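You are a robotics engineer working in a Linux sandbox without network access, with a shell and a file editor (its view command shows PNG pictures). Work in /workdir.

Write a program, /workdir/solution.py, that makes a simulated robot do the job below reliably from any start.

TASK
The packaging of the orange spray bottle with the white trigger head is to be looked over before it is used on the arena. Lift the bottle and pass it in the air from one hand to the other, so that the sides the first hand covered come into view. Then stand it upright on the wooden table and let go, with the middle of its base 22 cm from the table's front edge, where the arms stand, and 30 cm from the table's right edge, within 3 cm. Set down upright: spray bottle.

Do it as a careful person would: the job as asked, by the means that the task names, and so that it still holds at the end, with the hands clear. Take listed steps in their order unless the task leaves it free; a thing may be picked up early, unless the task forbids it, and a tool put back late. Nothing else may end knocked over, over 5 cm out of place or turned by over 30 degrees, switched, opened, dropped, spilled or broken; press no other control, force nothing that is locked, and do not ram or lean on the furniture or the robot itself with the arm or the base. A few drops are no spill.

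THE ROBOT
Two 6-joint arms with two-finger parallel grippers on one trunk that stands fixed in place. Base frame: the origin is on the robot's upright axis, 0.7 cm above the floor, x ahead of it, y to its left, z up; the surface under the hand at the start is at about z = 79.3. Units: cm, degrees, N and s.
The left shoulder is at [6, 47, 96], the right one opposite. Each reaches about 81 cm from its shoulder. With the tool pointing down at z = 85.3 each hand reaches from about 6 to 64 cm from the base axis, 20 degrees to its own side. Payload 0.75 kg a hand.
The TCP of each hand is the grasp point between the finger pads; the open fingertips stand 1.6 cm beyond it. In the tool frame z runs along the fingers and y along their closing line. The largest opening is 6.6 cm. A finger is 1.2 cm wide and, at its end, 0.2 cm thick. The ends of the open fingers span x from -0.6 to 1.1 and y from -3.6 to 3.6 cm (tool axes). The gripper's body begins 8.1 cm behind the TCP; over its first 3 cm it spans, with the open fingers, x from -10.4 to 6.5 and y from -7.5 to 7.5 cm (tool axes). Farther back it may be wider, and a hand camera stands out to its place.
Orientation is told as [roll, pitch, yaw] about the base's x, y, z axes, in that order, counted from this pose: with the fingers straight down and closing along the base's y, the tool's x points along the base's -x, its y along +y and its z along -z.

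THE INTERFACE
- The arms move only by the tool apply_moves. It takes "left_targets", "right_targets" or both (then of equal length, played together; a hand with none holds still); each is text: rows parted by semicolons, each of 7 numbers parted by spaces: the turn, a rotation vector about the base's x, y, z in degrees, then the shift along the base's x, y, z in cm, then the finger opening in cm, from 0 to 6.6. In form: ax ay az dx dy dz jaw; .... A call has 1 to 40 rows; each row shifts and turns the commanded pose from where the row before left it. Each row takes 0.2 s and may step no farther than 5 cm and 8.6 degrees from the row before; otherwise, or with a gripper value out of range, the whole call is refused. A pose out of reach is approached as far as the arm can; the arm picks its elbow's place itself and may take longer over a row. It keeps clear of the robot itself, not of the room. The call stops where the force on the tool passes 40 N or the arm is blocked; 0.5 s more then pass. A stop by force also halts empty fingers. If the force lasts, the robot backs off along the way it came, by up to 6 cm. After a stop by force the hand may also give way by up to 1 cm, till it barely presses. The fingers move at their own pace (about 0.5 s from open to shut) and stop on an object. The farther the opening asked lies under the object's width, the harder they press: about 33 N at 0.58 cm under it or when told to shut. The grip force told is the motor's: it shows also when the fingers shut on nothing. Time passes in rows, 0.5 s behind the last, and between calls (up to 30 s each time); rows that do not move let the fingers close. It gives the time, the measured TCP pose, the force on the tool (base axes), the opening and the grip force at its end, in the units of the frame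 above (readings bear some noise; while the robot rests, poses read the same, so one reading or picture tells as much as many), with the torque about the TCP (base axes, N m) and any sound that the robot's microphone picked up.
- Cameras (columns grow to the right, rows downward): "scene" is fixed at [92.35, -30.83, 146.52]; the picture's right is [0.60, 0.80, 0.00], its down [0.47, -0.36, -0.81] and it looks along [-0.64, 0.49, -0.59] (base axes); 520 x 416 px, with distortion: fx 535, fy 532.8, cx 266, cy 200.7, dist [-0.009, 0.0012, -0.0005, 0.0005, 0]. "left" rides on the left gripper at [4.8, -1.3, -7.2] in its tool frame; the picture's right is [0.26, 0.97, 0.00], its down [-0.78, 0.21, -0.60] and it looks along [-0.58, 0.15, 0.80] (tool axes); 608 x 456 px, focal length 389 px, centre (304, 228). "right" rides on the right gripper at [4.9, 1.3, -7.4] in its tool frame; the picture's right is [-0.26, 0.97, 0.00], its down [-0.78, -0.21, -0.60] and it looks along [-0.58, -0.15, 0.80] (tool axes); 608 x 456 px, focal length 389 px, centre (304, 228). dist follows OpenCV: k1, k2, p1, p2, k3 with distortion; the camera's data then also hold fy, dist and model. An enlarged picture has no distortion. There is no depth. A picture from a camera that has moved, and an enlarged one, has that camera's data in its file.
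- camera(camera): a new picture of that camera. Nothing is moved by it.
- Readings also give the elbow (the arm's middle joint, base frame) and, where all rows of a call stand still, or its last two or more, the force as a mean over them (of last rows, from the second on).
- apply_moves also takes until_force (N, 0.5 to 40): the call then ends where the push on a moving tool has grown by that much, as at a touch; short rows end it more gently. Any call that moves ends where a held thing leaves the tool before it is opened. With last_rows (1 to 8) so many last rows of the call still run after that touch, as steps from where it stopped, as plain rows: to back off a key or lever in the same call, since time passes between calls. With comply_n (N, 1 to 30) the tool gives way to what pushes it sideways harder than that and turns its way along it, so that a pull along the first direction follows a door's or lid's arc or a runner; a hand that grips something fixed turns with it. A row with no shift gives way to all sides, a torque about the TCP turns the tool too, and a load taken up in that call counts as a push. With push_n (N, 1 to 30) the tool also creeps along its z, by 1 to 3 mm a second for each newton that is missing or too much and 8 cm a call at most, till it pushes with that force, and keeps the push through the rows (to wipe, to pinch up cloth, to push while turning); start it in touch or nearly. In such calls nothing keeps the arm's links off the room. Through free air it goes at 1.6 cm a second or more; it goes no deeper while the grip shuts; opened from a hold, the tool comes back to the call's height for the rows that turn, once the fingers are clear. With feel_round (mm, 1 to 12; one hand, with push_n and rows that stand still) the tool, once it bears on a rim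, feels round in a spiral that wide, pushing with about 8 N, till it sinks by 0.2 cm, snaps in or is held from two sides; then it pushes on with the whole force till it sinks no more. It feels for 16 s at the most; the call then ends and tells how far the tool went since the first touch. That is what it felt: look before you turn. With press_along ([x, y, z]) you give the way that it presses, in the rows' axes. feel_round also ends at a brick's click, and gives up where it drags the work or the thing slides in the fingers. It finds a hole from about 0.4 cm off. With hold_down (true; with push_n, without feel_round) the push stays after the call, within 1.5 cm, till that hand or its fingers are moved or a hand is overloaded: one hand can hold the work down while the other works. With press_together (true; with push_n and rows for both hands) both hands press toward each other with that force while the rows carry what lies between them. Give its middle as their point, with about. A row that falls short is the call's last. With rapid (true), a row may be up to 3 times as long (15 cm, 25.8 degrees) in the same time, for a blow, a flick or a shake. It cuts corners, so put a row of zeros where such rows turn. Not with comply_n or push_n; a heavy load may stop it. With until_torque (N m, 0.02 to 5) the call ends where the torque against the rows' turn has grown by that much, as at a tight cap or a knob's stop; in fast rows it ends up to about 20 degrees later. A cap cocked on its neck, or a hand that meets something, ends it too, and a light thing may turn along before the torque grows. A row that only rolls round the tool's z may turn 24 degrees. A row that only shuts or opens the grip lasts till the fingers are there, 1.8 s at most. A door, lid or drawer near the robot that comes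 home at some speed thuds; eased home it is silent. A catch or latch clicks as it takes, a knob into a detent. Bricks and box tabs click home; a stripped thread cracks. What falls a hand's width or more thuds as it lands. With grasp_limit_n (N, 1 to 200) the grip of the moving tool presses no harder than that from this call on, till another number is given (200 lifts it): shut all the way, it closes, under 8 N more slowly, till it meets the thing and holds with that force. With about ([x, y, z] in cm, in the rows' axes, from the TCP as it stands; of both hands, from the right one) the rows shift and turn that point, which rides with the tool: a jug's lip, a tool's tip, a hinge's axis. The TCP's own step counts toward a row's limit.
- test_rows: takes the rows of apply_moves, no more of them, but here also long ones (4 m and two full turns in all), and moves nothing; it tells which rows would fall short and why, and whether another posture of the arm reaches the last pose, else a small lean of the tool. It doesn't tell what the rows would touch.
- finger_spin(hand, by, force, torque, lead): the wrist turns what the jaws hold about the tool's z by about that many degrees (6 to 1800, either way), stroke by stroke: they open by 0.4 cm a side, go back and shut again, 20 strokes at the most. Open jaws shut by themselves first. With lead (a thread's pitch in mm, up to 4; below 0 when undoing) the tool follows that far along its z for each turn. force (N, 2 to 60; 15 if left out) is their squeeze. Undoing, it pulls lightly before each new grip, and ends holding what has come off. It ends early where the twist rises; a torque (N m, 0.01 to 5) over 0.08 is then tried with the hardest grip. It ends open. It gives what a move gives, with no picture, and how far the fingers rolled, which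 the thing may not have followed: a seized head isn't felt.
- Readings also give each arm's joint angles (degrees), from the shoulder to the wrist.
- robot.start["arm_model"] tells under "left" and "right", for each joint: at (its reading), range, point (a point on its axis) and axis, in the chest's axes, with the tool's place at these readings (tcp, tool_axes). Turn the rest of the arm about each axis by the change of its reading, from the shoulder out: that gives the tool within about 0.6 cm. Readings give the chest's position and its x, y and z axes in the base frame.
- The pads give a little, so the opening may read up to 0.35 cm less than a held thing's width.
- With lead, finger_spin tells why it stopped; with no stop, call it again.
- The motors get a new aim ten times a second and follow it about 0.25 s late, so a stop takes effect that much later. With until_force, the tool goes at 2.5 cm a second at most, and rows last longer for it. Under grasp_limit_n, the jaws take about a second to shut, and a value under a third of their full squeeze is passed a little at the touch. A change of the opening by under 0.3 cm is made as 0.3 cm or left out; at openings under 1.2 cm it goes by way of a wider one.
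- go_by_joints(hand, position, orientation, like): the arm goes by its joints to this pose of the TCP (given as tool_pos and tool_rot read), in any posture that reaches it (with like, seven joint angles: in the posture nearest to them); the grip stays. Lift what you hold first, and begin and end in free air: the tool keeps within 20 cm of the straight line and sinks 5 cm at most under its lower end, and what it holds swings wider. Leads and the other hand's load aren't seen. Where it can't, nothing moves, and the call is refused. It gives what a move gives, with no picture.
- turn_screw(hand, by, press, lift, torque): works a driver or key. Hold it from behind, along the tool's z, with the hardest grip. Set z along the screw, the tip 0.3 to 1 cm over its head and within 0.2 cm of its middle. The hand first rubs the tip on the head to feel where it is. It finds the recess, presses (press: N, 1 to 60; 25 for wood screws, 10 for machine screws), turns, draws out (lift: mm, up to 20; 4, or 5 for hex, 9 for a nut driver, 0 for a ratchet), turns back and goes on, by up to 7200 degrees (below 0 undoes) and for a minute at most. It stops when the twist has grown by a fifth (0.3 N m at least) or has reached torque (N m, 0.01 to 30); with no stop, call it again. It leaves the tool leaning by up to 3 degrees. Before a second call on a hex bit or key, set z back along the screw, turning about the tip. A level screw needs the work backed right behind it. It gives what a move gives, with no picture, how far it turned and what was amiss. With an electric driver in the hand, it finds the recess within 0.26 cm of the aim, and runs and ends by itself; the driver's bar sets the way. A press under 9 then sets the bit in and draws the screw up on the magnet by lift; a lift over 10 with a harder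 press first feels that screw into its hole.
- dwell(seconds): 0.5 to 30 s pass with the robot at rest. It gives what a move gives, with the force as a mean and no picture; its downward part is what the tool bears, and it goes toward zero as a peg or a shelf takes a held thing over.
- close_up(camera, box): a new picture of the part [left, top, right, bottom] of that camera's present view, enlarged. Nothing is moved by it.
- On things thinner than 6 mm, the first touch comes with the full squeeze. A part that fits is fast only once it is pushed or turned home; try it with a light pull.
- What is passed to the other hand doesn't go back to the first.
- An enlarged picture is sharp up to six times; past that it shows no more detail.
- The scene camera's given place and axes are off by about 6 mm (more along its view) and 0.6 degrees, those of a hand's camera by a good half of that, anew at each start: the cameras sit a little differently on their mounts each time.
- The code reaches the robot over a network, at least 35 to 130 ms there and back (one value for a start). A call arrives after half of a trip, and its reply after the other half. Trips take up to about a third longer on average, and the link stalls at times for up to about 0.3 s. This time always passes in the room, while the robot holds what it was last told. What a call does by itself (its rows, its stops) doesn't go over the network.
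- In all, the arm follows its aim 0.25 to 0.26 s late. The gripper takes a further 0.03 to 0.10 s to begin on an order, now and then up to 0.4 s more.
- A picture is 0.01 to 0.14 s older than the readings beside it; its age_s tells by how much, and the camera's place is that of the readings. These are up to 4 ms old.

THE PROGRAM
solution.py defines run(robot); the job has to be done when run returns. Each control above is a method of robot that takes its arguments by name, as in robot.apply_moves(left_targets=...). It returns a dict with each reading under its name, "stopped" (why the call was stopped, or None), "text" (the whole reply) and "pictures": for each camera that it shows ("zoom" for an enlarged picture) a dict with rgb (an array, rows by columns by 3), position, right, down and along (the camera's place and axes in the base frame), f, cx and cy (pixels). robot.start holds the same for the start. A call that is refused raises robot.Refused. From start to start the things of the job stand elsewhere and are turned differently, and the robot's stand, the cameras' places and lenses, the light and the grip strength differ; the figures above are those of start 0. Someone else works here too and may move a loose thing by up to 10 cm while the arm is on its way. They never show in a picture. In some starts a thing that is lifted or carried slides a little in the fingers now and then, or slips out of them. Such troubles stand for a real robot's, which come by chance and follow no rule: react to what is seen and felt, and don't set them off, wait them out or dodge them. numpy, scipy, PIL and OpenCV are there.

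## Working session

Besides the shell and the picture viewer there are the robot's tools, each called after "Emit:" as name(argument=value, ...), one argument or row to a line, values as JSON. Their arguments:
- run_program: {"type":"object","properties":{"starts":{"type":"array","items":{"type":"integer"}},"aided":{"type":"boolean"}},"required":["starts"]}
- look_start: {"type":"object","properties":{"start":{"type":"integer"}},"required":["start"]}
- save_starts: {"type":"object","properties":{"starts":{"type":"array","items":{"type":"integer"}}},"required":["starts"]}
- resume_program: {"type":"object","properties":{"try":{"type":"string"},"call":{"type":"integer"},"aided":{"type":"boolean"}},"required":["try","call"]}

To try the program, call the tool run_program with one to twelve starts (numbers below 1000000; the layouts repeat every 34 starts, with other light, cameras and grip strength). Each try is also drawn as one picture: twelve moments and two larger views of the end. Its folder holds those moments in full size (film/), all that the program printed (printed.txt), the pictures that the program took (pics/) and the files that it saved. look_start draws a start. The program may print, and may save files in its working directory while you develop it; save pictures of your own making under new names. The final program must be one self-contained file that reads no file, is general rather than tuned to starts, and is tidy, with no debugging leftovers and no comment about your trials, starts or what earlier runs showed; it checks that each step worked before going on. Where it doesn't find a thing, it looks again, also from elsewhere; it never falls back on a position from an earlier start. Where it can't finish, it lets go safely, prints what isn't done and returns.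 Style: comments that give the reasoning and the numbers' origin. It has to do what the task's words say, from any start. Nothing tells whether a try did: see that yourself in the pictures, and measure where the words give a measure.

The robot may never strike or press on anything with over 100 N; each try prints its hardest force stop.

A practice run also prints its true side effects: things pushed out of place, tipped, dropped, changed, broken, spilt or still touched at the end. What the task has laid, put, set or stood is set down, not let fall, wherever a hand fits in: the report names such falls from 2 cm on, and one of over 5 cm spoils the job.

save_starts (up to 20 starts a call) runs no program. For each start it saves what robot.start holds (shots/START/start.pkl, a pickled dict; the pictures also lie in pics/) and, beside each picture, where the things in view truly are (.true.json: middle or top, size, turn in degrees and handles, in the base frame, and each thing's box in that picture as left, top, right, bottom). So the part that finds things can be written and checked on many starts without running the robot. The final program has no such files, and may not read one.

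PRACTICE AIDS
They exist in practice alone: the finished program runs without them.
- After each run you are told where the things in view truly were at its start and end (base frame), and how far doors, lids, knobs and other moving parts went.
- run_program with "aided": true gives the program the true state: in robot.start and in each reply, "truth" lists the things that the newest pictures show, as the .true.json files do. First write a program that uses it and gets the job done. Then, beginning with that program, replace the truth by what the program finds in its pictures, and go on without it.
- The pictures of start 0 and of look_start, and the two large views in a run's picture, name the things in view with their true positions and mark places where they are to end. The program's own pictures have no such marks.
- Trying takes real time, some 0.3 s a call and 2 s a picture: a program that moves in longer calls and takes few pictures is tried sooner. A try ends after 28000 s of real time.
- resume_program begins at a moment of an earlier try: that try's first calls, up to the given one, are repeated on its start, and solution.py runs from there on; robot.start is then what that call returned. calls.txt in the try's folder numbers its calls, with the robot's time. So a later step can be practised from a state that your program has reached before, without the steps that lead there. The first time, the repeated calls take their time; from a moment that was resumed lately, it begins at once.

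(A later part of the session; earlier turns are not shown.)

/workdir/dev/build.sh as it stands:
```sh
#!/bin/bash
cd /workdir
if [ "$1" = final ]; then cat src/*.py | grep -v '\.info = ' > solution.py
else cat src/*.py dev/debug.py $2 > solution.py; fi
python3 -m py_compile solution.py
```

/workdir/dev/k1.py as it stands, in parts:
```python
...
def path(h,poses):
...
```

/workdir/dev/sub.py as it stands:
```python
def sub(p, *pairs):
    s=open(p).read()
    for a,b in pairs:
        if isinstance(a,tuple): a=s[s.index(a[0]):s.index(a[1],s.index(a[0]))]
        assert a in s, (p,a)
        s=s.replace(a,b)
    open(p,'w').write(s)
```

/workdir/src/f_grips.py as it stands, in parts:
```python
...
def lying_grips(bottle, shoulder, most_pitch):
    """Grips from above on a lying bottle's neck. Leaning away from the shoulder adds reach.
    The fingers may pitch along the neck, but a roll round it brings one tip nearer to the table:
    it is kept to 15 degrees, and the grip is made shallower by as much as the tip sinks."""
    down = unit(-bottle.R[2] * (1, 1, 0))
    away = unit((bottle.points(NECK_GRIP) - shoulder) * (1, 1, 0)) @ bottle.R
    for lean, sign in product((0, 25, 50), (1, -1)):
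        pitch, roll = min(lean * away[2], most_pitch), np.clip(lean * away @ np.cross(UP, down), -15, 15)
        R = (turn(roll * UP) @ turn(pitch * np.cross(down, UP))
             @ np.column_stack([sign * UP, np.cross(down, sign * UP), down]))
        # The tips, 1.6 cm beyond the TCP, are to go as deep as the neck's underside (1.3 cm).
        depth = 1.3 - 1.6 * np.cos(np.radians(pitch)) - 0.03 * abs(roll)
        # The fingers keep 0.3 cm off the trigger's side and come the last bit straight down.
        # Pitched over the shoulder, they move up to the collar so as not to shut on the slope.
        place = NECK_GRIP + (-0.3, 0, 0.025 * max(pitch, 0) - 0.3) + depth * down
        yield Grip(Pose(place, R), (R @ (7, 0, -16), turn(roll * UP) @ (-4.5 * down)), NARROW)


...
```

```bash
cd /workdir && n=$(grep -n 'has lost' runs/037_start4/log.txt | head -1 | cut -d: -f1); sed -n "$((n-4)),$((n+36))p" runs/037_start4/log.txt | cut -c1-178 | grep -v -E '[lr] 2 \['; echo; n=$(grep -n "doesn't get" runs/037_start7/log.txt | head -1 | cut -d: -f1); sed -n "$((n-12)),$((n-3))p" runs/037_start7/log.txt | cut -c1-190
```

```text
  look 88 left  86 0.76 0.93 mid [37.3 30.4 96.5] foot 85.3 yaw 89 tilt [0.8 1.7] tcp [ 0.1 -0.1 20.1] | TRUE mid [37.1 29.7 96.8] foot 85.4 yaw 89 tilt 2
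  HELD 88 left tilt 1.9 mid [37.3 30.4 96.5] foot 85.3 yaw 89 tilt [0.8 1.7] tcp [ 0.1 -0.1 20.1] | TRUE mid [37.1 29.7 96.8] foot 85.4 yaw 89 tilt 2
>>> TURN -100 30 True
#89 92s l 40 [-0.3 -0.5 -0.7] -> [ 37.1  29.9 105.8] F [-1.  0. -1.] w 1.9 0.1 stopped in row 20 (left hand): the held thing left the tool; the commanded 
>>> Trouble: the left hand has lost the bottle
#91 94s l 3 [0. 0. 0.] -> [ 37.1  29.9 105.8] F [ 1. -1.  1.] w 6.61 0.1 
#92 96s l 7 [ 0.1 -0.1  9. ] -> [ 37.3  29.9 115. ] F [-13.   8. -14.] w 6.61 0.1 
#94 99s JOINTS left [-12.6  -5.9   0.  102.4  64.3  99.2  77.3] -> [-12.3  -4.3   0.  102.3  63.5  99.2  77. ] [ 38.1  36.  113.9] None
  look 96 scene BAD 78 0.51 0.53 mid [26.1 43.2 82.2] foot 82.8 yaw -164 tilt [-90.  -24.9] tcp  | TRUE mid [26.3 43.4 81.7] foot 77.9 yaw 15 tilt 95
  look 96 scene BAD 78 0.51 0.53 mid [26.1 43.2 82.2] foot 82.8 yaw -164 tilt [-90.  -24.9] tcp  | TRUE mid [26.3 43.4 81.7] foot 77.9 yaw 15 tilt 95
  look 97 left BAD 12 0.36 0.46 mid [64.2 -9.  86.5] foot 81.5 yaw -19 tilt [-60.   20.8] tcp [-39.3 -10.1  54.1] | TRUE mid [26.3 43.4 81.7] foot 77.9 yaw 15 tilt 95
  look 97 left BAD 12 0.36 0.46 mid [64.2 -9.  86.5] foot 81.5 yaw -19 tilt [-60.   20.8] tcp [-39.3 -10.1  54.1] | TRUE mid [26.3 43.4 81.7] foot 77.9 yaw 15 tilt 95
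  look 98 right BAD 82 0.48 0.74 mid [ 61.5 -11.2  86.5] foot 81.5 yaw 148 tilt [ 54.4 -32.8] tcp [ 7.5 -9.6 53.5] | TRUE mid [26.3 43.4 81.7] foot 77.9 yaw 15 tilt 95
  look 98 right BAD 82 0.48 0.74 mid [ 61.5 -11.2  86.5] foot 81.5 yaw 148 tilt [ 54.4 -32.8] tcp [ 7.5 -9.6 53.5] | TRUE mid [26.3 43.4 81.7] foot 77.9 yaw 15 tilt 95
#99 110s l 9 [  1.9 -21.9  -0.1] -> [ 38.9  14.1 115.2] F [-10.   9.  -5.] w 6.61 0.0 
  look 100 left BAD 76 0.49 0.77 mid [ 61.3 -10.9  86.2] foot 80.4 yaw 29 tilt [-50.5 -30.3] tcp [-5.6 -7.7 54. ] | TRUE mid [26.3 43.4 81.7] foot 77.9 yaw 15 tilt 95
  look 100 left BAD 76 0.49 0.77 mid [ 61.3 -10.9  86.2] foot 80.4 yaw 29 tilt [-50.5 -30.3] tcp [-5.6 -7.7 54. ] | TRUE mid [26.3 43.4 81.7] foot 77.9 yaw 15 tilt 95
  look 101 scene BAD 77 0.51 0.54 mid [25.8 43.6 81.9] foot 82.5 yaw -164 tilt [-89.8 -25.1] tcp  | TRUE mid [26.3 43.4 81.7] foot 77.9 yaw 15 tilt 95
  look 101 scene BAD 77 0.51 0.54 mid [25.8 43.6 81.9] foot 82.5 yaw -164 tilt [-89.8 -25.1] tcp  | TRUE mid [26.3 43.4 81.7] foot 77.9 yaw 15 tilt 95
#102 120s l 14 [ 6.7 35.8 -0.3] -> [ 45.8  49.6 115.1] F [-15.  -9.  -6.] w 6.61 0.1 
  look 103 left BAD 46 0.94 0.96 mid [60.1 39.  90.6] foot 79.3 yaw -160 tilt [0. 0.] tcp [  9.3 -14.9  35.1] | TRUE mid [26.3 43.4 81.7] foot 77.9 yaw 15 tilt 95
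  look 103 left  118 0.65 0.54 mid [28.  43.8 84.1] foot 81.9 yaw 7 tilt [-78.4 -10.7] tcp [ 20.5 -28.1  20.3] | TRUE mid [26.3 43.4 81.7] foot 77.9 yaw 15 tilt 95
  look 104 scene BAD 68 0.42 0.53 mid [24.1 42.9 81.8] foot 82.5 yaw 26 tilt [-84.5 -40.7] tcp  | TRUE mid [26.3 43.4 81.7] foot 77.9 yaw 15 tilt 95
  look 104 scene BAD 68 0.42 0.53 mid [24.1 42.9 81.8] foot 82.5 yaw 26 tilt [-84.5 -40.7] tcp  | TRUE mid [26.3 43.4 81.7] foot 77.9 yaw 15 tilt 95
  look 105 left BAD 48 0.94 0.97 mid [59.8 39.  90.7] foot 79.4 yaw -160 tilt [-0.   0.1] tcp [  9.  -14.8  35. ] | TRUE mid [26.3 43.4 81.7] foot 77.9 yaw 15 tilt 95
  look 105 left  124 0.68 0.54 mid [28.  43.8 84. ] foot 81.8 yaw 7 tilt [-78.2 -10.7] tcp [ 21.2 -27.5  20.4] | TRUE mid [26.3 43.4 81.7] foot 77.9 yaw 15 tilt 95
  look 106 right BAD 74 0.48 0.76 mid [ 61.  -11.2  86.5] foot 81.4 yaw -24 tilt [ 56.4 -27.5] tcp [-8.8 10.5 52.8] | TRUE mid [26.3 43.4 81.7] foot 77.9 yaw 15 tilt 95
  look 106 right BAD 74 0.48 0.76 mid [ 61.  -11.2  86.5] foot 81.4 yaw -24 tilt [ 56.4 -27.5] tcp [-8.8 10.5 52.8] | TRUE mid [26.3 43.4 81.7] foot 77.9 yaw 15 tilt 95
#107 135s l 14 [ -6.2 -35.6  -0.2] -> [ 39.6  14.2 114.5] F [-9.  6. -5.] w 6.61 0.2 
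  look 108 left BAD 86 0.48 0.78 mid [ 61.4 -10.   86.4] foot 81.0 yaw 27 tilt [-54.6 -28.4] tcp [-7.6 -9.3 51.9] | TRUE mid [26.3 43.4 81.7] foot 77.9 yaw 15 tilt 95
  look 108 left BAD 86 0.48 0.78 mid [ 61.4 -10.   86.4] foot 81.0 yaw 27 tilt [-54.6 -28.4] tcp [-7.6 -9.3 51.9] | TRUE mid [26.3 43.4 81.7] foot 77.9 yaw 15 tilt 95
  look 109 scene BAD 60 0.39 0.53 mid [25.8 43.7 81.8] foot 82.4 yaw -164 tilt [-89.5 -25.9] tcp  | TRUE mid [26.3 43.4 81.7] foot 77.9 yaw 15 tilt 95
  look 109 scene BAD 60 0.39 0.53 mid [25.8 43.7 81.8] foot 82.4 yaw -164 tilt [-89.5 -25.9] tcp  | TRUE mid [26.3 43.4 81.7] foot 77.9 yaw 15 tilt 95
#110 145s l 14 [ 6.  35.7  0.4] -> [ 45.7  49.7 115.3] F [-16.  -9.  -7.] w 6.61 0.1 
  look 111 left  135 0.75 0.59 mid [27.9 43.9 84.1] foot 82.4 yaw 8 tilt [-80.4 -13.1] tcp [ 21.7 -27.9  18.7] | TRUE mid [26.3 43.4 81.7] foot 77.9 yaw 15 tilt 95
>>> Taking the straight way: it found no way there; nothing moved
#112 152s l 19 [-37.    1.1  -0.6] -> [ 27.3  50.7 115.1] F [10.  8.  1.] w 6.61 0.0 
#113 156s l 13 [ -7.9  15.1 -28.2] -> [19.1 65.2 87.3] F [-2. -9.  7.] w 6.61 0.1 

#172 197s l 2 [-0.2  0.8 -0.6] -> [ 41.    5.4 116.3] F [  6. -14.  10.] w 6.59 0.1 
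#173 198s l 2 [-0.2  0.8 -0.6] -> [ 41.    5.4 116.3] F [  5. -13.  10.] w 6.59 0.0 
#174 199s l 2 [-0.2  0.8 -0.6] -> [ 41.    5.4 116.3] F [  5. -13.  10.] w 6.59 0.1 
#175 200s l 2 [-0.2  0.8 -0.6] -> [ 41.    5.4 116.3] F [  5. -13.  10.] w 6.59 0.1 
  look 176 left  123 0.77 0.85 mid [43.7 13.  92.7] foot 81.5 yaw -139 tilt [ 0.5 -0.6] tcp [ 6.1  3.3 34.5] | TRUE mid [44.2 12.3 91.8] foot 80.6 yaw -140 tilt 0
#177 202s l 6 [ 0.7  4.7 -8.5] -> [ 41.    5.4 116.3] F [  3. -12.   8.] w 6.59 0.0 stopped in row 6 (left hand): the arm was blocked; the commanded pose is no
#178 204s l 11 [ 0.7  4.7 -8.5] -> [ 41.    5.4 116.3] F [  4. -12.   8.] w 6.59 0.1 
#179 204s l 6 [ 0.7  4.7 -8.5] -> [ 41.2   4.9 114.7] F [-1.  2. -8.] w 6.59 0.1 
#180 205s l 6 [ 0.5  5.2 -6.9] -> [ 41.2   5.2 115.8] F [  4. -11.   6.] w 6.59 0.1 
#181 206s l 6 [ 0.5  4.9 -8. ] -> [ 41.2   5.2 115.5] F [ 2. -8.  3.] w 6.59 0.0 
```

```bash
cd /workdir && cat > /tmp/e.py <<'E'
import sys; sys.path.insert(0,'dev')
from sub import sub
sub('src/f_grips.py',
("        # The tips, 1.6 cm beyond the TCP, are","        if R[:, 0] @ down > 0.55:        # leaning farther with its camera below, the hand comes in too low\n            continue\n        # The tips, 1.6 cm beyond the TCP, are"))
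E
python3 /tmp/e.py; dev/build.sh final; awk 'length>112' solution.py; grep -n -i -E 'debug|trial|start [0-9]|truth|open\(|\.info' solution.py; python3 -m pyflakes solution.py 2>&1 | head -3; cp solution.py /tmp/final_038.py; cp -r src src_bak38; wc -l solution.py
```

```text
python3.13: No module named pyflakes
1194 solution.py
```

Emit:
run_program(
  starts=[102,103,104,106,108,109,122,123,124,128],
)

```text
start 102: the program ran to its end; ended at 94 s after 89 calls; force stops 0; side effects: none; picture: runs/038_start102/film.png
truly, at the start (base frame, cm): small spray bottle middle [48.5, 9.0, 90.4], turned -86.0 degrees; table front strip top [38.7, 35.3, 79.1], turned -86.0 degrees; small spray bottle trigger middle [48.3, 12.1, 97.2], turned to -0.0 degrees (shut 0.0, open 20.0); yellow armour brick middle [59.6, 81.2, 83.3], turned -16.0 degrees; blue armour brick middle [60.4, 61.5, 83.3], turned 29.0 degrees; red spinner toy robot rear wheels middle [59.9, 81.1, 80.3], turned to 0.0 degrees (shut 0.0, open 360.0); grey flywheel middle [63.8, 80.0, 83.5], turned to 0.0 degrees (shut 0.0, open 360.0); green flipper toy robot rear wheels middle [60.8, 61.7, 80.3], turned to -0.0 degrees (shut 0.0, open 360.0); red spinner toy robot middle [62.9, 80.3, 81.3], turned -16.0 degrees; green flipper toy robot middle [64.0, 63.4, 81.0], turned 29.0 degrees; red spinner toy robot front wheels middle [64.2, 79.9, 80.3], turned to 0.0 degrees (shut 0.0, open 360.0); grey scoop of the green robot middle [65.5, 64.2, 81.6], turned to -0.0 degrees (shut 0.0, open 70.0); green flipper toy robot front wheels middle [64.6, 63.8, 80.3], turned to -0.0 degrees (shut 0.0, open 360.0); trophy cup middle [61.5, -8.3, 84.4], turned -96.0 degrees
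truly, at the end (base frame, cm): small spray bottle middle [49.5, -8.3, 90.4], turned -114.0 degrees; table front strip top [38.7, 35.3, 79.1], turned -86.0 degrees; small spray bottle trigger middle [50.8, -5.5, 97.2], turned to -0.0 degrees (shut 0.0, open 20.0); blue armour brick middle [60.0, 24.1, 83.3], turned 14.0 degrees; white flipper toy robot rear wheels middle [60.4, 24.2, 80.3], turned to -0.0 degrees (shut 0.0, open 360.0); white flipper toy robot middle [64.0, 25.1, 81.0], turned 14.0 degrees; blue score dial middle [64.6, -30.0, 80.8], turned to 0.0 degrees (shut 0.0, open 200.0)
truly, parts that move: small spray bottle trigger turns from 0 (shut) to 20 (open) degrees: -0 at the start, -0 to -0 on the way, -0 at the end; red spinner toy robot rear wheels turns from 0 (shut) to 360 (open) degrees: 0 at the start, 0 to 0 on the way, 0 at the end; grey flywheel turns from 0 (shut) to 360 (open) degrees: 0 at the start, 0 to 0 on the way, 0 at the end; green flipper toy robot rear wheels turns from 0 (shut) to 360 (open) degrees: -0 at the start, -0 to -0 on the way, -0 at the end; red spinner toy robot front wheels turns from 0 (shut) to 360 (open) degrees: 0 at the start, 0 to 0 on the way, 0 at the end; grey scoop of the green robot turns from 0 (shut) to 70 (open) degrees: -0 at the start, -0 to -0 on the way, -0 at the end; green flipper toy robot front wheels turns from 0 (shut) to 360 (open) degrees: -0 at the start, -0 to -0 on the way, -0 at the end; red score dial turns from 0 (shut) to 200 (open) degrees: 0 at the start, 0 to 0 on the way, 0 at the end
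The bottle stands 21.7 cm from the front edge and 29.8 cm from the right edge.
Done: the bottle was passed from hand to hand and stands at its place.

start 103: the program ran to its end; ended at 100 s after 87 calls; force stops 0; side effects: none; picture: runs/038_start103/film.png
truly, at the start (base frame, cm): small spray bottle middle [52.7, 32.4, 91.3], turned -84.0 degrees; table front strip top [38.5, 37.3, 80.0], turned -84.0 degrees; small spray bottle trigger middle [52.4, 35.4, 98.1], turned to -0.0 degrees (shut 0.0, open 20.0); blue armour brick middle [60.3, 27.2, 84.2], turned 16.0 degrees; white flipper toy robot rear wheels middle [60.7, 27.3, 81.2], turned to -0.0 degrees (shut 0.0, open 360.0); white flipper toy robot middle [64.2, 28.3, 81.9], turned 16.0 degrees; grey scoop of the white robot middle [65.8, 28.8, 82.5], turned to -0.0 degrees (shut 0.0, open 70.0); white flipper toy robot front wheels middle [64.9, 28.5, 81.2], turned to -0.0 degrees (shut 0.0, open 360.0); trophy cup middle [63.4, -5.2, 85.3], turned -94.0 degrees
truly, at the end (base frame, cm): small spray bottle middle [51.4, -5.5, 91.3], turned -115.0 degrees; table front strip top [38.5, 37.3, 80.0], turned -84.0 degrees; blue armour brick middle [60.3, 27.2, 84.2], turned 16.0 degrees; small spray bottle trigger middle [52.7, -2.8, 98.1], turned to -0.0 degrees (shut 0.0, open 20.0); white flipper toy robot rear wheels middle [60.7, 27.3, 81.2], turned to -0.0 degrees (shut 0.0, open 360.0); white flipper toy robot middle [64.2, 28.3, 81.9], turned 16.0 degrees; grey scoop of the white robot middle [65.8, 28.8, 82.5], turned to -0.0 degrees (shut 0.0, open 70.0)
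truly, parts that move: small spray bottle trigger turns from 0 (shut) to 20 (open) degrees: -0 at the start, -0 to -0 on the way, -0 at the end; white flipper toy robot rear wheels turns from 0 (shut) to 360 (open) degrees: -0 at the start, -0 to -0 on the way, -0 at the end; grey scoop of the white robot turns from 0 (shut) to 70 (open) degrees: -0 at the start, -0 to -0 on the way, -0 at the end; white flipper toy robot front wheels turns from 0 (shut) to 360 (open) degrees: -0 at the start, -0 to -0 on the way, -0 at the end; red score dial turns from 0 (shut) to 200 (open) degrees: 0 at the start, 0 to 0 on the way, 0 at the end; blue score dial turns from 0 (shut) to 200 (open) degrees: 0 at the start, 0 to 0 on the way, 0 at the end; green flipper toy robot rear wheels turns from 0 (shut) to 360 (open) degrees: -0 at the start, -0 to -0 on the way, -0 at the end; grey scoop of the green robot turns from 0 (shut) to 70 (open) degrees: -0 at the start, -0 to -0 on the way, -0 at the end
The bottle stands 21.9 cm from the front edge and 29.9 cm from the right edge.
Done: the bottle was passed from hand to hand and stands at its place.

start 104: the program ran to its end; ended at 95 s after 82 calls; force stops 0; side effects: none; picture: runs/038_start104/film.png
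truly, at the start (base frame, cm): small spray bottle middle [50.8, 21.4, 91.8], turned -93.0 degrees; table front strip top [39.6, 30.6, 80.6], turned -93.0 degrees; trophy cup middle [56.8, -15.5, 85.8], turned -103.0 degrees; red score dial middle [57.8, -28.3, 82.2], turned to 0.0 degrees (shut 0.0, open 200.0); small spray bottle trigger middle [51.0, 24.5, 98.6], turned to -0.0 degrees (shut 0.0, open 20.0); blue armour brick middle [64.3, 53.9, 84.7], turned 22.0 degrees; grey flywheel middle [70.0, 71.9, 85.0], turned to 0.0 degrees (shut 0.0, open 360.0); blue armour brick middle [59.3, 16.9, 84.7], turned 7.0 degrees; green flipper toy robot rear wheels middle [64.7, 54.1, 81.7], turned to -0.0 degrees (shut 0.0, open 360.0); white flipper toy robot rear wheels middle [59.7, 16.9, 81.7], turned to -0.0 degrees (shut 0.0, open 360.0); green flipper toy robot middle [68.1, 55.4, 82.5], turned 22.0 degrees
truly, at the end (base frame, cm): small spray bottle middle [45.2, -13.7, 91.8], turned -106.0 degrees; table front strip top [39.6, 30.6, 80.6], turned -93.0 degrees; small spray bottle trigger middle [46.0, -10.8, 98.6], turned to -0.0 degrees (shut 0.0, open 20.0); red score dial middle [57.8, -28.3, 82.2], turned to 0.0 degrees (shut 0.0, open 200.0); trophy cup middle [56.8, -15.5, 85.8], turned -103.0 degrees; blue armour brick middle [59.3, 16.9, 84.7], turned 7.0 degrees
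truly, parts that move: red score dial turns from 0 (shut) to 200 (open) degrees: 0 at the start, 0 to 0 on the way, 0 at the end; small spray bottle trigger turns from 0 (shut) to 20 (open) degrees: -0 at the start, -0 to -0 on the way, -0 at the end; grey flywheel turns from 0 (shut) to 360 (open) degrees: 0 at the start, 0 to 0 on the way, 0 at the end; green flipper toy robot rear wheels turns from 0 (shut) to 360 (open) degrees: -0 at the start, -0 to -0 on the way, -0 at the end; white flipper toy robot rear wheels turns from 0 (shut) to 360 (open) degrees: -0 at the start, -0 to -0 on the way, -0 at the end; grey scoop of the white robot turns from 0 (shut) to 70 (open) degrees: -0 at the start, -0 to -0 on the way, -0 at the end; white flipper toy robot front wheels turns from 0 (shut) to 360 (open) degrees: -0 at the start, -0 to -0 on the way, -0 at the end; blue score dial turns from 0 (shut) to 200 (open) degrees: 0 at the start, 0 to 0 on the way, 0 at the end
The bottle stands 22.1 cm from the front edge and 29.7 cm from the right edge.
Done: the bottle was passed from hand to hand and stands at its place.

start 106: the program ran to its end; ended at 92 s after 86 calls; force stops 0; side effects: none; picture: runs/038_start106/film.png
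truly, at the start (base frame, cm): small spray bottle middle [36.1, 15.0, 91.3], turned -86.0 degrees; table front strip top [37.1, 32.9, 80.1], turned -86.0 degrees; small spray bottle trigger middle [35.9, 18.0, 98.1], turned to -0.0 degrees (shut 0.0, open 20.0); trophy cup middle [60.3, -10.5, 85.4], turned -96.0 degrees; blue armour brick middle [58.5, 21.9, 84.3], turned 14.0 degrees; white flipper toy robot rear wheels middle [58.9, 22.0, 81.2], turned to -0.0 degrees (shut 0.0, open 360.0); white flipper toy robot middle [62.5, 22.9, 82.0], turned 14.0 degrees; red score dial middle [63.0, -23.0, 81.8], turned to 0.0 degrees (shut 0.0, open 200.0); white flipper toy robot front wheels middle [63.2, 23.1, 81.2], turned to -0.0 degrees (shut 0.0, open 360.0); grey scoop of the white robot middle [64.1, 23.4, 82.5], turned to -0.0 degrees (shut 0.0, open 70.0); blue score dial middle [63.7, -32.1, 81.8], turned to 0.0 degrees (shut 0.0, open 200.0)
truly, at the end (base frame, cm): small spray bottle middle [48.2, -10.4, 91.3], turned -115.0 degrees; table front strip top [37.1, 32.9, 80.1], turned -86.0 degrees; small spray bottle trigger middle [49.5, -7.6, 98.1], turned to -0.0 degrees (shut 0.0, open 20.0); blue armour brick middle [58.5, 21.9, 84.3], turned 14.0 degrees; white flipper toy robot rear wheels middle [58.9, 22.0, 81.2], turned to -0.0 degrees (shut 0.0, open 360.0); white flipper toy robot middle [62.5, 22.9, 82.0], turned 14.0 degrees; blue score dial middle [63.7, -32.1, 81.8], turned to 0.0 degrees (shut 0.0, open 200.0); blue armour brick middle [58.5, 59.3, 84.3], turned 29.0 degrees; grey scoop of the white robot middle [64.1, 23.4, 82.5], turned to -0.0 degrees (shut 0.0, open 70.0)
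truly, parts that move: small spray bottle trigger turns from 0 (shut) to 20 (open) degrees: -0 at the start, -0 to -0 on the way, -0 at the end; white flipper toy robot rear wheels turns from 0 (shut) to 360 (open) degrees: -0 at the start, -0 to -0 on the way, -0 at the end; red score dial turns from 0 (shut) to 200 (open) degrees: 0 at the start, 0 to 0 on the way, 0 at the end; white flipper toy robot front wheels turns from 0 (shut) to 360 (open) degrees: -0 at the start, -0 to -0 on the way, -0 at the end; grey scoop of the white robot turns from 0 (shut) to 70 (open) degrees: -0 at the start, -0 to -0 on the way, -0 at the end; blue score dial turns from 0 (shut) to 200 (open) degrees: 0 at the start, 0 to 0 on the way, 0 at the end; green flipper toy robot rear wheels turns from 0 (shut) to 360 (open) degrees: -0 at the start, -0 to -0 on the way, -0 at the end; grey scoop of the green robot turns from 0 (shut) to 70 (open) degrees: -0 at the start, -0 to -0 on the way, -0 at the end
The bottle stands 21.8 cm from the front edge and 29.6 cm from the right edge.
Done: the bottle was passed from hand to hand and stands at its place.

start 108: the program ran to its end; ended at 112 s after 90 calls; force stops 0; side effects: none; picture: runs/038_start108/film.png
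truly, at the start (base frame, cm): small spray bottle middle [43.9, 0.2, 91.2], turned -94.0 degrees; table front strip top [38.9, 26.5, 80.0], turned -94.0 degrees; yellow armour brick middle [65.4, 69.4, 84.1], turned -24.0 degrees; red spinner toy robot rear wheels middle [65.7, 69.3, 81.1], turned to 0.0 degrees (shut 0.0, open 360.0); blue armour brick middle [63.7, 49.7, 84.1], turned 21.0 degrees; small spray bottle trigger middle [44.1, 3.2, 98.0], turned to -0.0 degrees (shut 0.0, open 20.0); grey flywheel middle [69.4, 67.6, 84.4], turned to 0.0 degrees (shut 0.0, open 360.0); red spinner toy robot middle [68.6, 68.0, 82.1], turned -24.0 degrees; green flipper toy robot middle [67.5, 51.2, 81.9], turned 21.0 degrees; trophy cup middle [56.0, -19.7, 85.2], turned -104.0 degrees; grey scoop of the green robot middle [69.1, 51.8, 82.4], turned to -0.0 degrees (shut 0.0, open 70.0); red score dial middle [56.9, -32.5, 81.6], turned to 0.0 degrees (shut 0.0, open 200.0); blue score dial middle [56.3, -41.6, 81.6], turned to 0.0 degrees (shut 0.0, open 200.0); thin black rod middle [69.9, 80.9, 80.1], turned -94.0 degrees
truly, at the end (base frame, cm): small spray bottle middle [44.0, -18.0, 91.2], turned -106.0 degrees; table front strip top [38.9, 26.5, 80.0], turned -94.0 degrees; small spray bottle trigger middle [44.8, -15.1, 98.0], turned to -0.0 degrees (shut 0.0, open 20.0); red score dial middle [56.9, -32.5, 81.6], turned to 0.0 degrees (shut 0.0, open 200.0); blue score dial middle [56.3, -41.6, 81.6], turned to 0.0 degrees (shut 0.0, open 200.0); trophy cup middle [56.0, -19.7, 85.2], turned -104.0 degrees; blue armour brick middle [63.7, 49.7, 84.1], turned 21.0 degrees; blue armour brick middle [58.6, 12.7, 84.1], turned 6.0 degrees
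truly, parts that move: red spinner toy robot rear wheels turns from 0 (shut) to 360 (open) degrees: 0 at the start, 0 to 0 on the way, 0 at the end; small spray bottle trigger turns from 0 (shut) to 20 (open) degrees: -0 at the start, -0 to -0 on the way, -0 at the end; grey flywheel turns from 0 (shut) to 360 (open) degrees: 0 at the start, 0 to 0 on the way, 0 at the end; grey scoop of the green robot turns from 0 (shut) to 70 (open) degrees: -0 at the start, -0 to -0 on the way, -0 at the end; red score dial turns from 0 (shut) to 200 (open) degrees: 0 at the start, 0 to 0 on the way, 0 at the end; blue score dial turns from 0 (shut) to 200 (open) degrees: 0 at the start, 0 to 0 on the way, 0 at the end; white flipper toy robot rear wheels turns from 0 (shut) to 360 (open) degrees: -0 at the start, -0 to -0 on the way, -0 at the end; grey scoop of the white robot turns from 0 (shut) to 70 (open) degrees: -0 at the start, -0 to -0 on the way, -0 at the end
The bottle stands 22.1 cm from the front edge and 29.6 cm from the right edge.
Done: the bottle was passed from hand to hand and stands at its place.

start 109: the program ran to its end; ended at 96 s after 88 calls; force stops 0; side effects: none; picture: runs/038_start109/film.png
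truly, at the start (base frame, cm): small spray bottle middle [46.1, 15.0, 91.2], turned -87.0 degrees; table front strip top [37.2, 40.1, 80.0], turned -87.0 degrees; small spray bottle trigger middle [45.9, 18.1, 98.0], turned to -0.0 degrees (shut 0.0, open 20.0); trophy cup middle [59.5, -3.7, 85.2], turned -97.0 degrees; red score dial middle [61.9, -16.3, 81.7], turned to 0.0 degrees (shut 0.0, open 200.0); yellow armour brick middle [58.5, 85.9, 84.1], turned -17.0 degrees; blue score dial middle [62.4, -25.5, 81.7], turned to 0.0 degrees (shut 0.0, open 200.0); green flipper toy robot middle [62.7, 68.0, 81.9], turned 28.0 degrees; grey flywheel middle [62.7, 84.6, 84.4], turned to 0.0 degrees (shut 0.0, open 360.0); red spinner toy robot middle [61.8, 84.8, 82.1], turned -17.0 degrees; grey scoop of the green robot middle [64.2, 68.8, 82.4], turned to -0.0 degrees (shut 0.0, open 70.0)
truly, at the end (base frame, cm): small spray bottle middle [47.2, -3.3, 91.2], turned -106.0 degrees; table front strip top [37.2, 40.1, 80.0], turned -87.0 degrees; blue armour brick middle [58.4, 28.7, 84.1], turned 13.0 degrees; white flipper toy robot rear wheels middle [58.7, 28.8, 81.1], turned to -0.0 degrees (shut 0.0, open 360.0); white flipper toy robot middle [62.3, 29.6, 81.9], turned 13.0 degrees; small spray bottle trigger middle [48.0, -0.3, 98.0], turned to -0.0 degrees (shut 0.0, open 20.0); grey scoop of the white robot middle [64.0, 30.0, 82.4], turned to -0.0 degrees (shut 0.0, open 70.0); white flipper toy robot front wheels middle [63.0, 29.8, 81.1], turned to -0.0 degrees (shut 0.0, open 360.0); blue score dial middle [62.4, -25.5, 81.7], turned to 0.0 degrees (shut 0.0, open 200.0)
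truly, parts that move: small spray bottle trigger turns from 0 (shut) to 20 (open) degrees: -0 at the start, -0 to -0 on the way, -0 at the end; red score dial turns from 0 (shut) to 200 (open) degrees: 0 at the start, 0 to 0 on the way, 0 at the end; blue score dial turns from 0 (shut) to 200 (open) degrees: 0 at the start, 0 to 0 on the way, 0 at the end; grey flywheel turns from 0 (shut) to 360 (open) degrees: 0 at the start, 0 to 0 on the way, 0 at the end; grey scoop of the green robot turns from 0 (shut) to 70 (open) degrees: -0 at the start, -0 to -0 on the way, -0 at the end; white flipper toy robot rear wheels turns from 0 (shut) to 360 (open) degrees: -0 at the start, -0 to -0 on the way, -0 at the end; grey scoop of the white robot turns from 0 (shut) to 70 (open) degrees: -0 at the start, -0 to -0 on the way, -0 at the end; white flipper toy robot front wheels turns from 0 (shut) to 360 (open) degrees: -0 at the start, -0 to -0 on the way, -0 at the end
The bottle stands 21.8 cm from the front edge and 29.8 cm from the right edge.
Done: the bottle was passed from hand to hand and stands at its place.

start 122: the program ran to its end; ended at 291 s after 220 calls; force stops 4, the hardest at 60 N; side effects: none; picture: runs/038_start122/film.png
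truly, at the start (base frame, cm): small spray bottle middle [49.8, 18.4, 91.2], turned -93.0 degrees; table front strip top [44.6, 31.8, 79.9], turned -93.0 degrees; trophy cup middle [62.4, -14.2, 85.2], turned -103.0 degrees; red score dial middle [63.5, -26.9, 81.6], turned to 0.0 degrees (shut 0.0, open 200.0); small spray bottle trigger middle [50.0, 21.4, 98.0], turned to -0.0 degrees (shut 0.0, open 20.0); blue score dial middle [63.0, -36.0, 81.6], turned to 0.0 degrees (shut 0.0, open 200.0)
truly, at the end (base frame, cm): small spray bottle middle [50.3, -12.6, 91.2], turned -115.0 degrees; table front strip top [44.6, 31.8, 79.9], turned -93.0 degrees; small spray bottle trigger middle [51.5, -9.8, 98.0], turned to -0.0 degrees (shut 0.0, open 20.0); blue score dial middle [63.0, -36.0, 81.6], turned to 0.0 degrees (shut 0.0, open 200.0); red score dial middle [63.5, -26.9, 81.6], turned to 0.0 degrees (shut 0.0, open 200.0)
truly, parts that move: red score dial turns from 0 (shut) to 200 (open) degrees: 0 at the start, 0 to 0 on the way, 0 at the end; small spray bottle trigger turns from 0 (shut) to 20 (open) degrees: -0 at the start, -0 to -0 on the way, -0 at the end; blue score dial turns from 0 (shut) to 200 (open) degrees: 0 at the start, 0 to 0 on the way, 0 at the end; white flipper toy robot rear wheels turns from 0 (shut) to 360 (open) degrees: -0 at the start, -0 to -0 on the way, -0 at the end; grey scoop of the white robot turns from 0 (shut) to 70 (open) degrees: -0 at the start, -0 to -0 on the way, -0 at the end; white flipper toy robot front wheels turns from 0 (shut) to 360 (open) degrees: -0 at the start, -0 to -0 on the way, -0 at the end
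Trouble: the left hand has lost the bottle
Trouble: the left hand has lost the bottle
Trouble: the left hand has lost the bottle
The bottle stands 21.8 cm from the front edge and 29.7 cm from the right edge.
Done: the bottle was passed from hand to hand and stands at its place.

start 123: the program ran to its end; ended at 93 s after 86 calls; force stops 0; side effects: none; picture: runs/038_start123/film.png
truly, at the start (base frame, cm): small spray bottle middle [42.5, 7.4, 90.8], turned -85.0 degrees; table front strip top [40.4, 34.7, 79.6], turned -85.0 degrees; small spray bottle trigger middle [42.3, 10.5, 97.6], turned to -0.0 degrees (shut 0.0, open 20.0); blue armour brick middle [61.9, 24.0, 83.8], turned 15.0 degrees; trophy cup middle [64.2, -8.4, 84.8], turned -95.0 degrees; white flipper toy robot rear wheels middle [62.3, 24.1, 80.7], turned to -0.0 degrees (shut 0.0, open 360.0); white flipper toy robot middle [65.9, 25.1, 81.5], turned 15.0 degrees; red score dial middle [67.0, -20.9, 81.3], turned to 0.0 degrees (shut 0.0, open 200.0); white flipper toy robot front wheels middle [66.5, 25.3, 80.7], turned to -0.0 degrees (shut 0.0, open 360.0); grey scoop of the white robot middle [67.5, 25.5, 82.0], turned to -0.0 degrees (shut 0.0, open 70.0); blue score dial middle [67.8, -30.0, 81.3], turned to 0.0 degrees (shut 0.0, open 200.0)
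truly, at the end (base frame, cm): small spray bottle middle [52.4, -8.5, 90.8], turned -115.0 degrees; table front strip top [40.4, 34.7, 79.6], turned -85.0 degrees; small spray bottle trigger middle [53.7, -5.7, 97.6], turned to -0.0 degrees (shut 0.0, open 20.0); blue armour brick middle [61.9, 24.0, 83.8], turned 15.0 degrees; white flipper toy robot rear wheels middle [62.3, 24.1, 80.7], turned to -0.0 degrees (shut 0.0, open 360.0)
truly, parts that move: small spray bottle trigger turns from 0 (shut) to 20 (open) degrees: -0 at the start, -0 to -0 on the way, -0 at the end; white flipper toy robot rear wheels turns from 0 (shut) to 360 (open) degrees: -0 at the start, -0 to -0 on the way, -0 at the end; red score dial turns from 0 (shut) to 200 (open) degrees: 0 at the start, 0 to 0 on the way, 0 at the end; white flipper toy robot front wheels turns from 0 (shut) to 360 (open) degrees: -0 at the start, -0 to -0 on the way, -0 at the end; grey scoop of the white robot turns from 0 (shut) to 70 (open) degrees: -0 at the start, -0 to -0 on the way, -0 at the end; blue score dial turns from 0 (shut) to 200 (open) degrees: 0 at the start, 0 to 0 on the way, 0 at the end; green flipper toy robot rear wheels turns from 0 (shut) to 360 (open) degrees: -0 at the start, -0 to -0 on the way, -0 at the end
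The bottle stands 21.9 cm from the front edge and 29.8 cm from the right edge.
Done: the bottle was passed from hand to hand and stands at its place.

start 124: the program ran to its end; ended at 94 s after 89 calls; force stops 0; side effects: none; picture: runs/038_start124/film.png
truly, at the start (base frame, cm): small spray bottle middle [41.3, 9.9, 91.0], turned -85.0 degrees; table front strip top [39.8, 17.1, 79.8], turned -85.0 degrees; small spray bottle trigger middle [41.0, 13.0, 97.8], turned to -0.0 degrees (shut 0.0, open 20.0); trophy cup middle [63.6, -26.0, 85.1], turned -95.0 degrees; red score dial middle [66.5, -38.5, 81.5], turned to 0.0 degrees (shut 0.0, open 200.0); blue score dial middle [67.3, -47.6, 81.5], turned to 0.0 degrees (shut 0.0, open 200.0); white flipper toy robot middle [65.3, 7.4, 81.7], turned 15.0 degrees
truly, at the end (base frame, cm): small spray bottle middle [51.8, -25.9, 91.0], turned -116.0 degrees; table front strip top [39.8, 17.1, 79.8], turned -85.0 degrees; small spray bottle trigger middle [53.1, -23.1, 97.8], turned to -0.0 degrees (shut 0.0, open 20.0); trophy cup middle [63.6, -26.0, 85.1], turned -95.0 degrees; red score dial middle [66.5, -38.5, 81.5], turned to 0.0 degrees (shut 0.0, open 200.0)
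truly, parts that move: small spray bottle trigger turns from 0 (shut) to 20 (open) degrees: -0 at the start, -0 to -0 on the way, -0 at the end; red score dial turns from 0 (shut) to 200 (open) degrees: 0 at the start, 0 to 0 on the way, 0 at the end; blue score dial turns from 0 (shut) to 200 (open) degrees: 0 at the start, 0 to 0 on the way, 0 at the end; grey flywheel turns from 0 (shut) to 360 (open) degrees: 0 at the start, 0 to 0 on the way, 0 at the end; red spinner toy robot rear wheels turns from 0 (shut) to 360 (open) degrees: 0 at the start, 0 to 0 on the way, 0 at the end; grey scoop of the white robot turns from 0 (shut) to 70 (open) degrees: -0 at the start, -0 to -0 on the way, -0 at the end; white flipper toy robot rear wheels turns from 0 (shut) to 360 (open) degrees: -0 at the start, -0 to -0 on the way, -0 at the end
The bottle stands 21.9 cm from the front edge and 29.9 cm from the right edge.
Done: the bottle was passed from hand to hand and stands at its place.

start 128: the program ran to its end; ended at 91 s after 83 calls; force stops 0; side effects: none; picture: runs/038_start128/film.png
truly, at the start (base frame, cm): small spray bottle middle [49.1, 11.1, 91.8], turned -84.0 degrees; table front strip top [42.3, 17.5, 80.6], turned -84.0 degrees; yellow armour brick middle [61.6, 64.1, 84.7], turned -14.0 degrees; grey flywheel middle [65.8, 63.0, 85.0], turned to 0.0 degrees (shut 0.0, open 360.0); red spinner toy robot middle [65.0, 63.2, 82.7], turned -14.0 degrees; thin black rod middle [64.2, 76.1, 80.7], turned -84.0 degrees; red spinner toy robot front wheels middle [66.2, 62.9, 81.7], turned to 0.0 degrees (shut 0.0, open 360.0); small spray bottle trigger middle [48.8, 14.2, 98.6], turned to -0.0 degrees (shut 0.0, open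 20.0); blue armour brick middle [63.1, 44.3, 84.7], turned 31.0 degrees; green flipper toy robot rear wheels middle [63.4, 44.6, 81.7], turned to -0.0 degrees (shut 0.0, open 360.0); green flipper toy robot middle [66.6, 46.4, 82.5], turned 31.0 degrees; grey scoop of the green robot middle [68.1, 47.3, 83.0], turned to -0.0 degrees (shut 0.0, open 70.0); green flipper toy robot front wheels middle [67.2, 46.8, 81.7], turned to -0.0 degrees (shut 0.0, open 360.0); trophy cup middle [66.6, -25.4, 85.8], turned -94.0 degrees
truly, at the end (base frame, cm): small spray bottle middle [54.7, -25.6, 91.8], turned -125.0 degrees; table front strip top [42.3, 17.5, 80.6], turned -84.0 degrees; small spray bottle trigger middle [56.4, -23.0, 98.6], turned to -0.0 degrees (shut 0.0, open 20.0); blue armour brick middle [63.1, 44.3, 84.7], turned 31.0 degrees; trophy cup middle [66.6, -25.4, 85.8], turned -94.0 degrees
truly, parts that move: grey flywheel turns from 0 (shut) to 360 (open) degrees: 0 at the start, 0 to 0 on the way, 0 at the end; red spinner toy robot front wheels turns from 0 (shut) to 360 (open) degrees: 0 at the start, 0 to 0 on the way, 0 at the end; small spray bottle trigger turns from 0 (shut) to 20 (open) degrees: -0 at the start, -0 to -0 on the way, -0 at the end; green flipper toy robot rear wheels turns from 0 (shut) to 360 (open) degrees: -0 at the start, -0 to -0 on the way, -0 at the end; grey scoop of the green robot turns from 0 (shut) to 70 (open) degrees: -0 at the start, -0 to -0 on the way, -0 at the end; green flipper toy robot front wheels turns from 0 (shut) to 360 (open) degrees: -0 at the start, -0 to -0 on the way, -0 at the end; red spinner toy robot rear wheels turns from 0 (shut) to 360 (open) degrees: 0 at the start, 0 to 0 on the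 way, 0 at the end; red score dial turns from 0 (shut) to 200 (open) degrees: 0 at the start, 0 to 0 on the way, 0 at the end
The bottle stands 21.4 cm from the front edge and 29.9 cm from the right edge.
Done: the bottle was passed from hand to hand and stands at its place.
```

```bash
cd /workdir && cmp solution.py /tmp/final_038.py && echo same && cat dev/ends.py && python3 dev/ends.py <<'EOF'
102 38.7 35.3 -86 49.5 -8.3 -114
103 38.5 37.3 -84 51.4 -5.5 -115
104 39.6 30.6 -93 45.2 -13.7 -106
106 37.1 32.9 -86 48.2 -10.4 -115
108 38.9 26.5 -94 44.0 -18.0 -106
109 37.2 40.1 -87 47.2 -3.3 -106
122 44.6 31.8 -93 50.3 -12.6 -115
123 40.4 34.7 -85 52.4 -8.5 -115
124 39.8 17.1 -85 51.8 -25.9 -116
128 42.3 17.5 -84 54.7 -25.6 -125
EOF
ls runs/038_start122; cat runs/038_start122/printed.txt
```

```text
same
# lines: start strip_x strip_y strip_turn end_x end_y end_turn
import sys,numpy as np
for l in sys.stdin:
    s,sx,sy,st,x,y,t=map(float,l.split()); a=np.radians(st+90); n=np.radians(t+180)
    R=np.array([[np.cos(a),-np.sin(a)],[np.sin(a),np.cos(a)]])
    p=(np.array([x,y])-.85*np.array([np.cos(n),np.sin(n)])-(sx,sy))@R+(13.8,75)
    print(int(s),'front %.1f right %.1f  off %.1f'%(*p,np.hypot(*(p-(22,30)))))
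102 front 21.1 right 30.0  off 0.9
103 front 21.7 right 30.4  off 0.5
104 front 21.5 right 30.2  off 0.5
106 front 21.4 right 30.3  off 0.6
108 front 21.8 right 30.1  off 0.2
109 front 21.2 right 30.3  off 0.8
122 front 21.5 right 30.2  off 0.5
123 front 21.6 right 30.2  off 0.5
124 front 21.6 right 30.4  off 0.6
128 front 21.1 right 30.2  off 1.0
calls.txt
film
film.png
pics
printed.txt
solution.py
Trouble: the left hand has lost the bottle
Trouble: the left hand has lost the bottle
Trouble: the left hand has lost the bottle
The bottle stands 21.8 cm from the front edge and 29.7 cm from the right edge.
Done: the bottle was passed from hand to hand and stands at its place.
```

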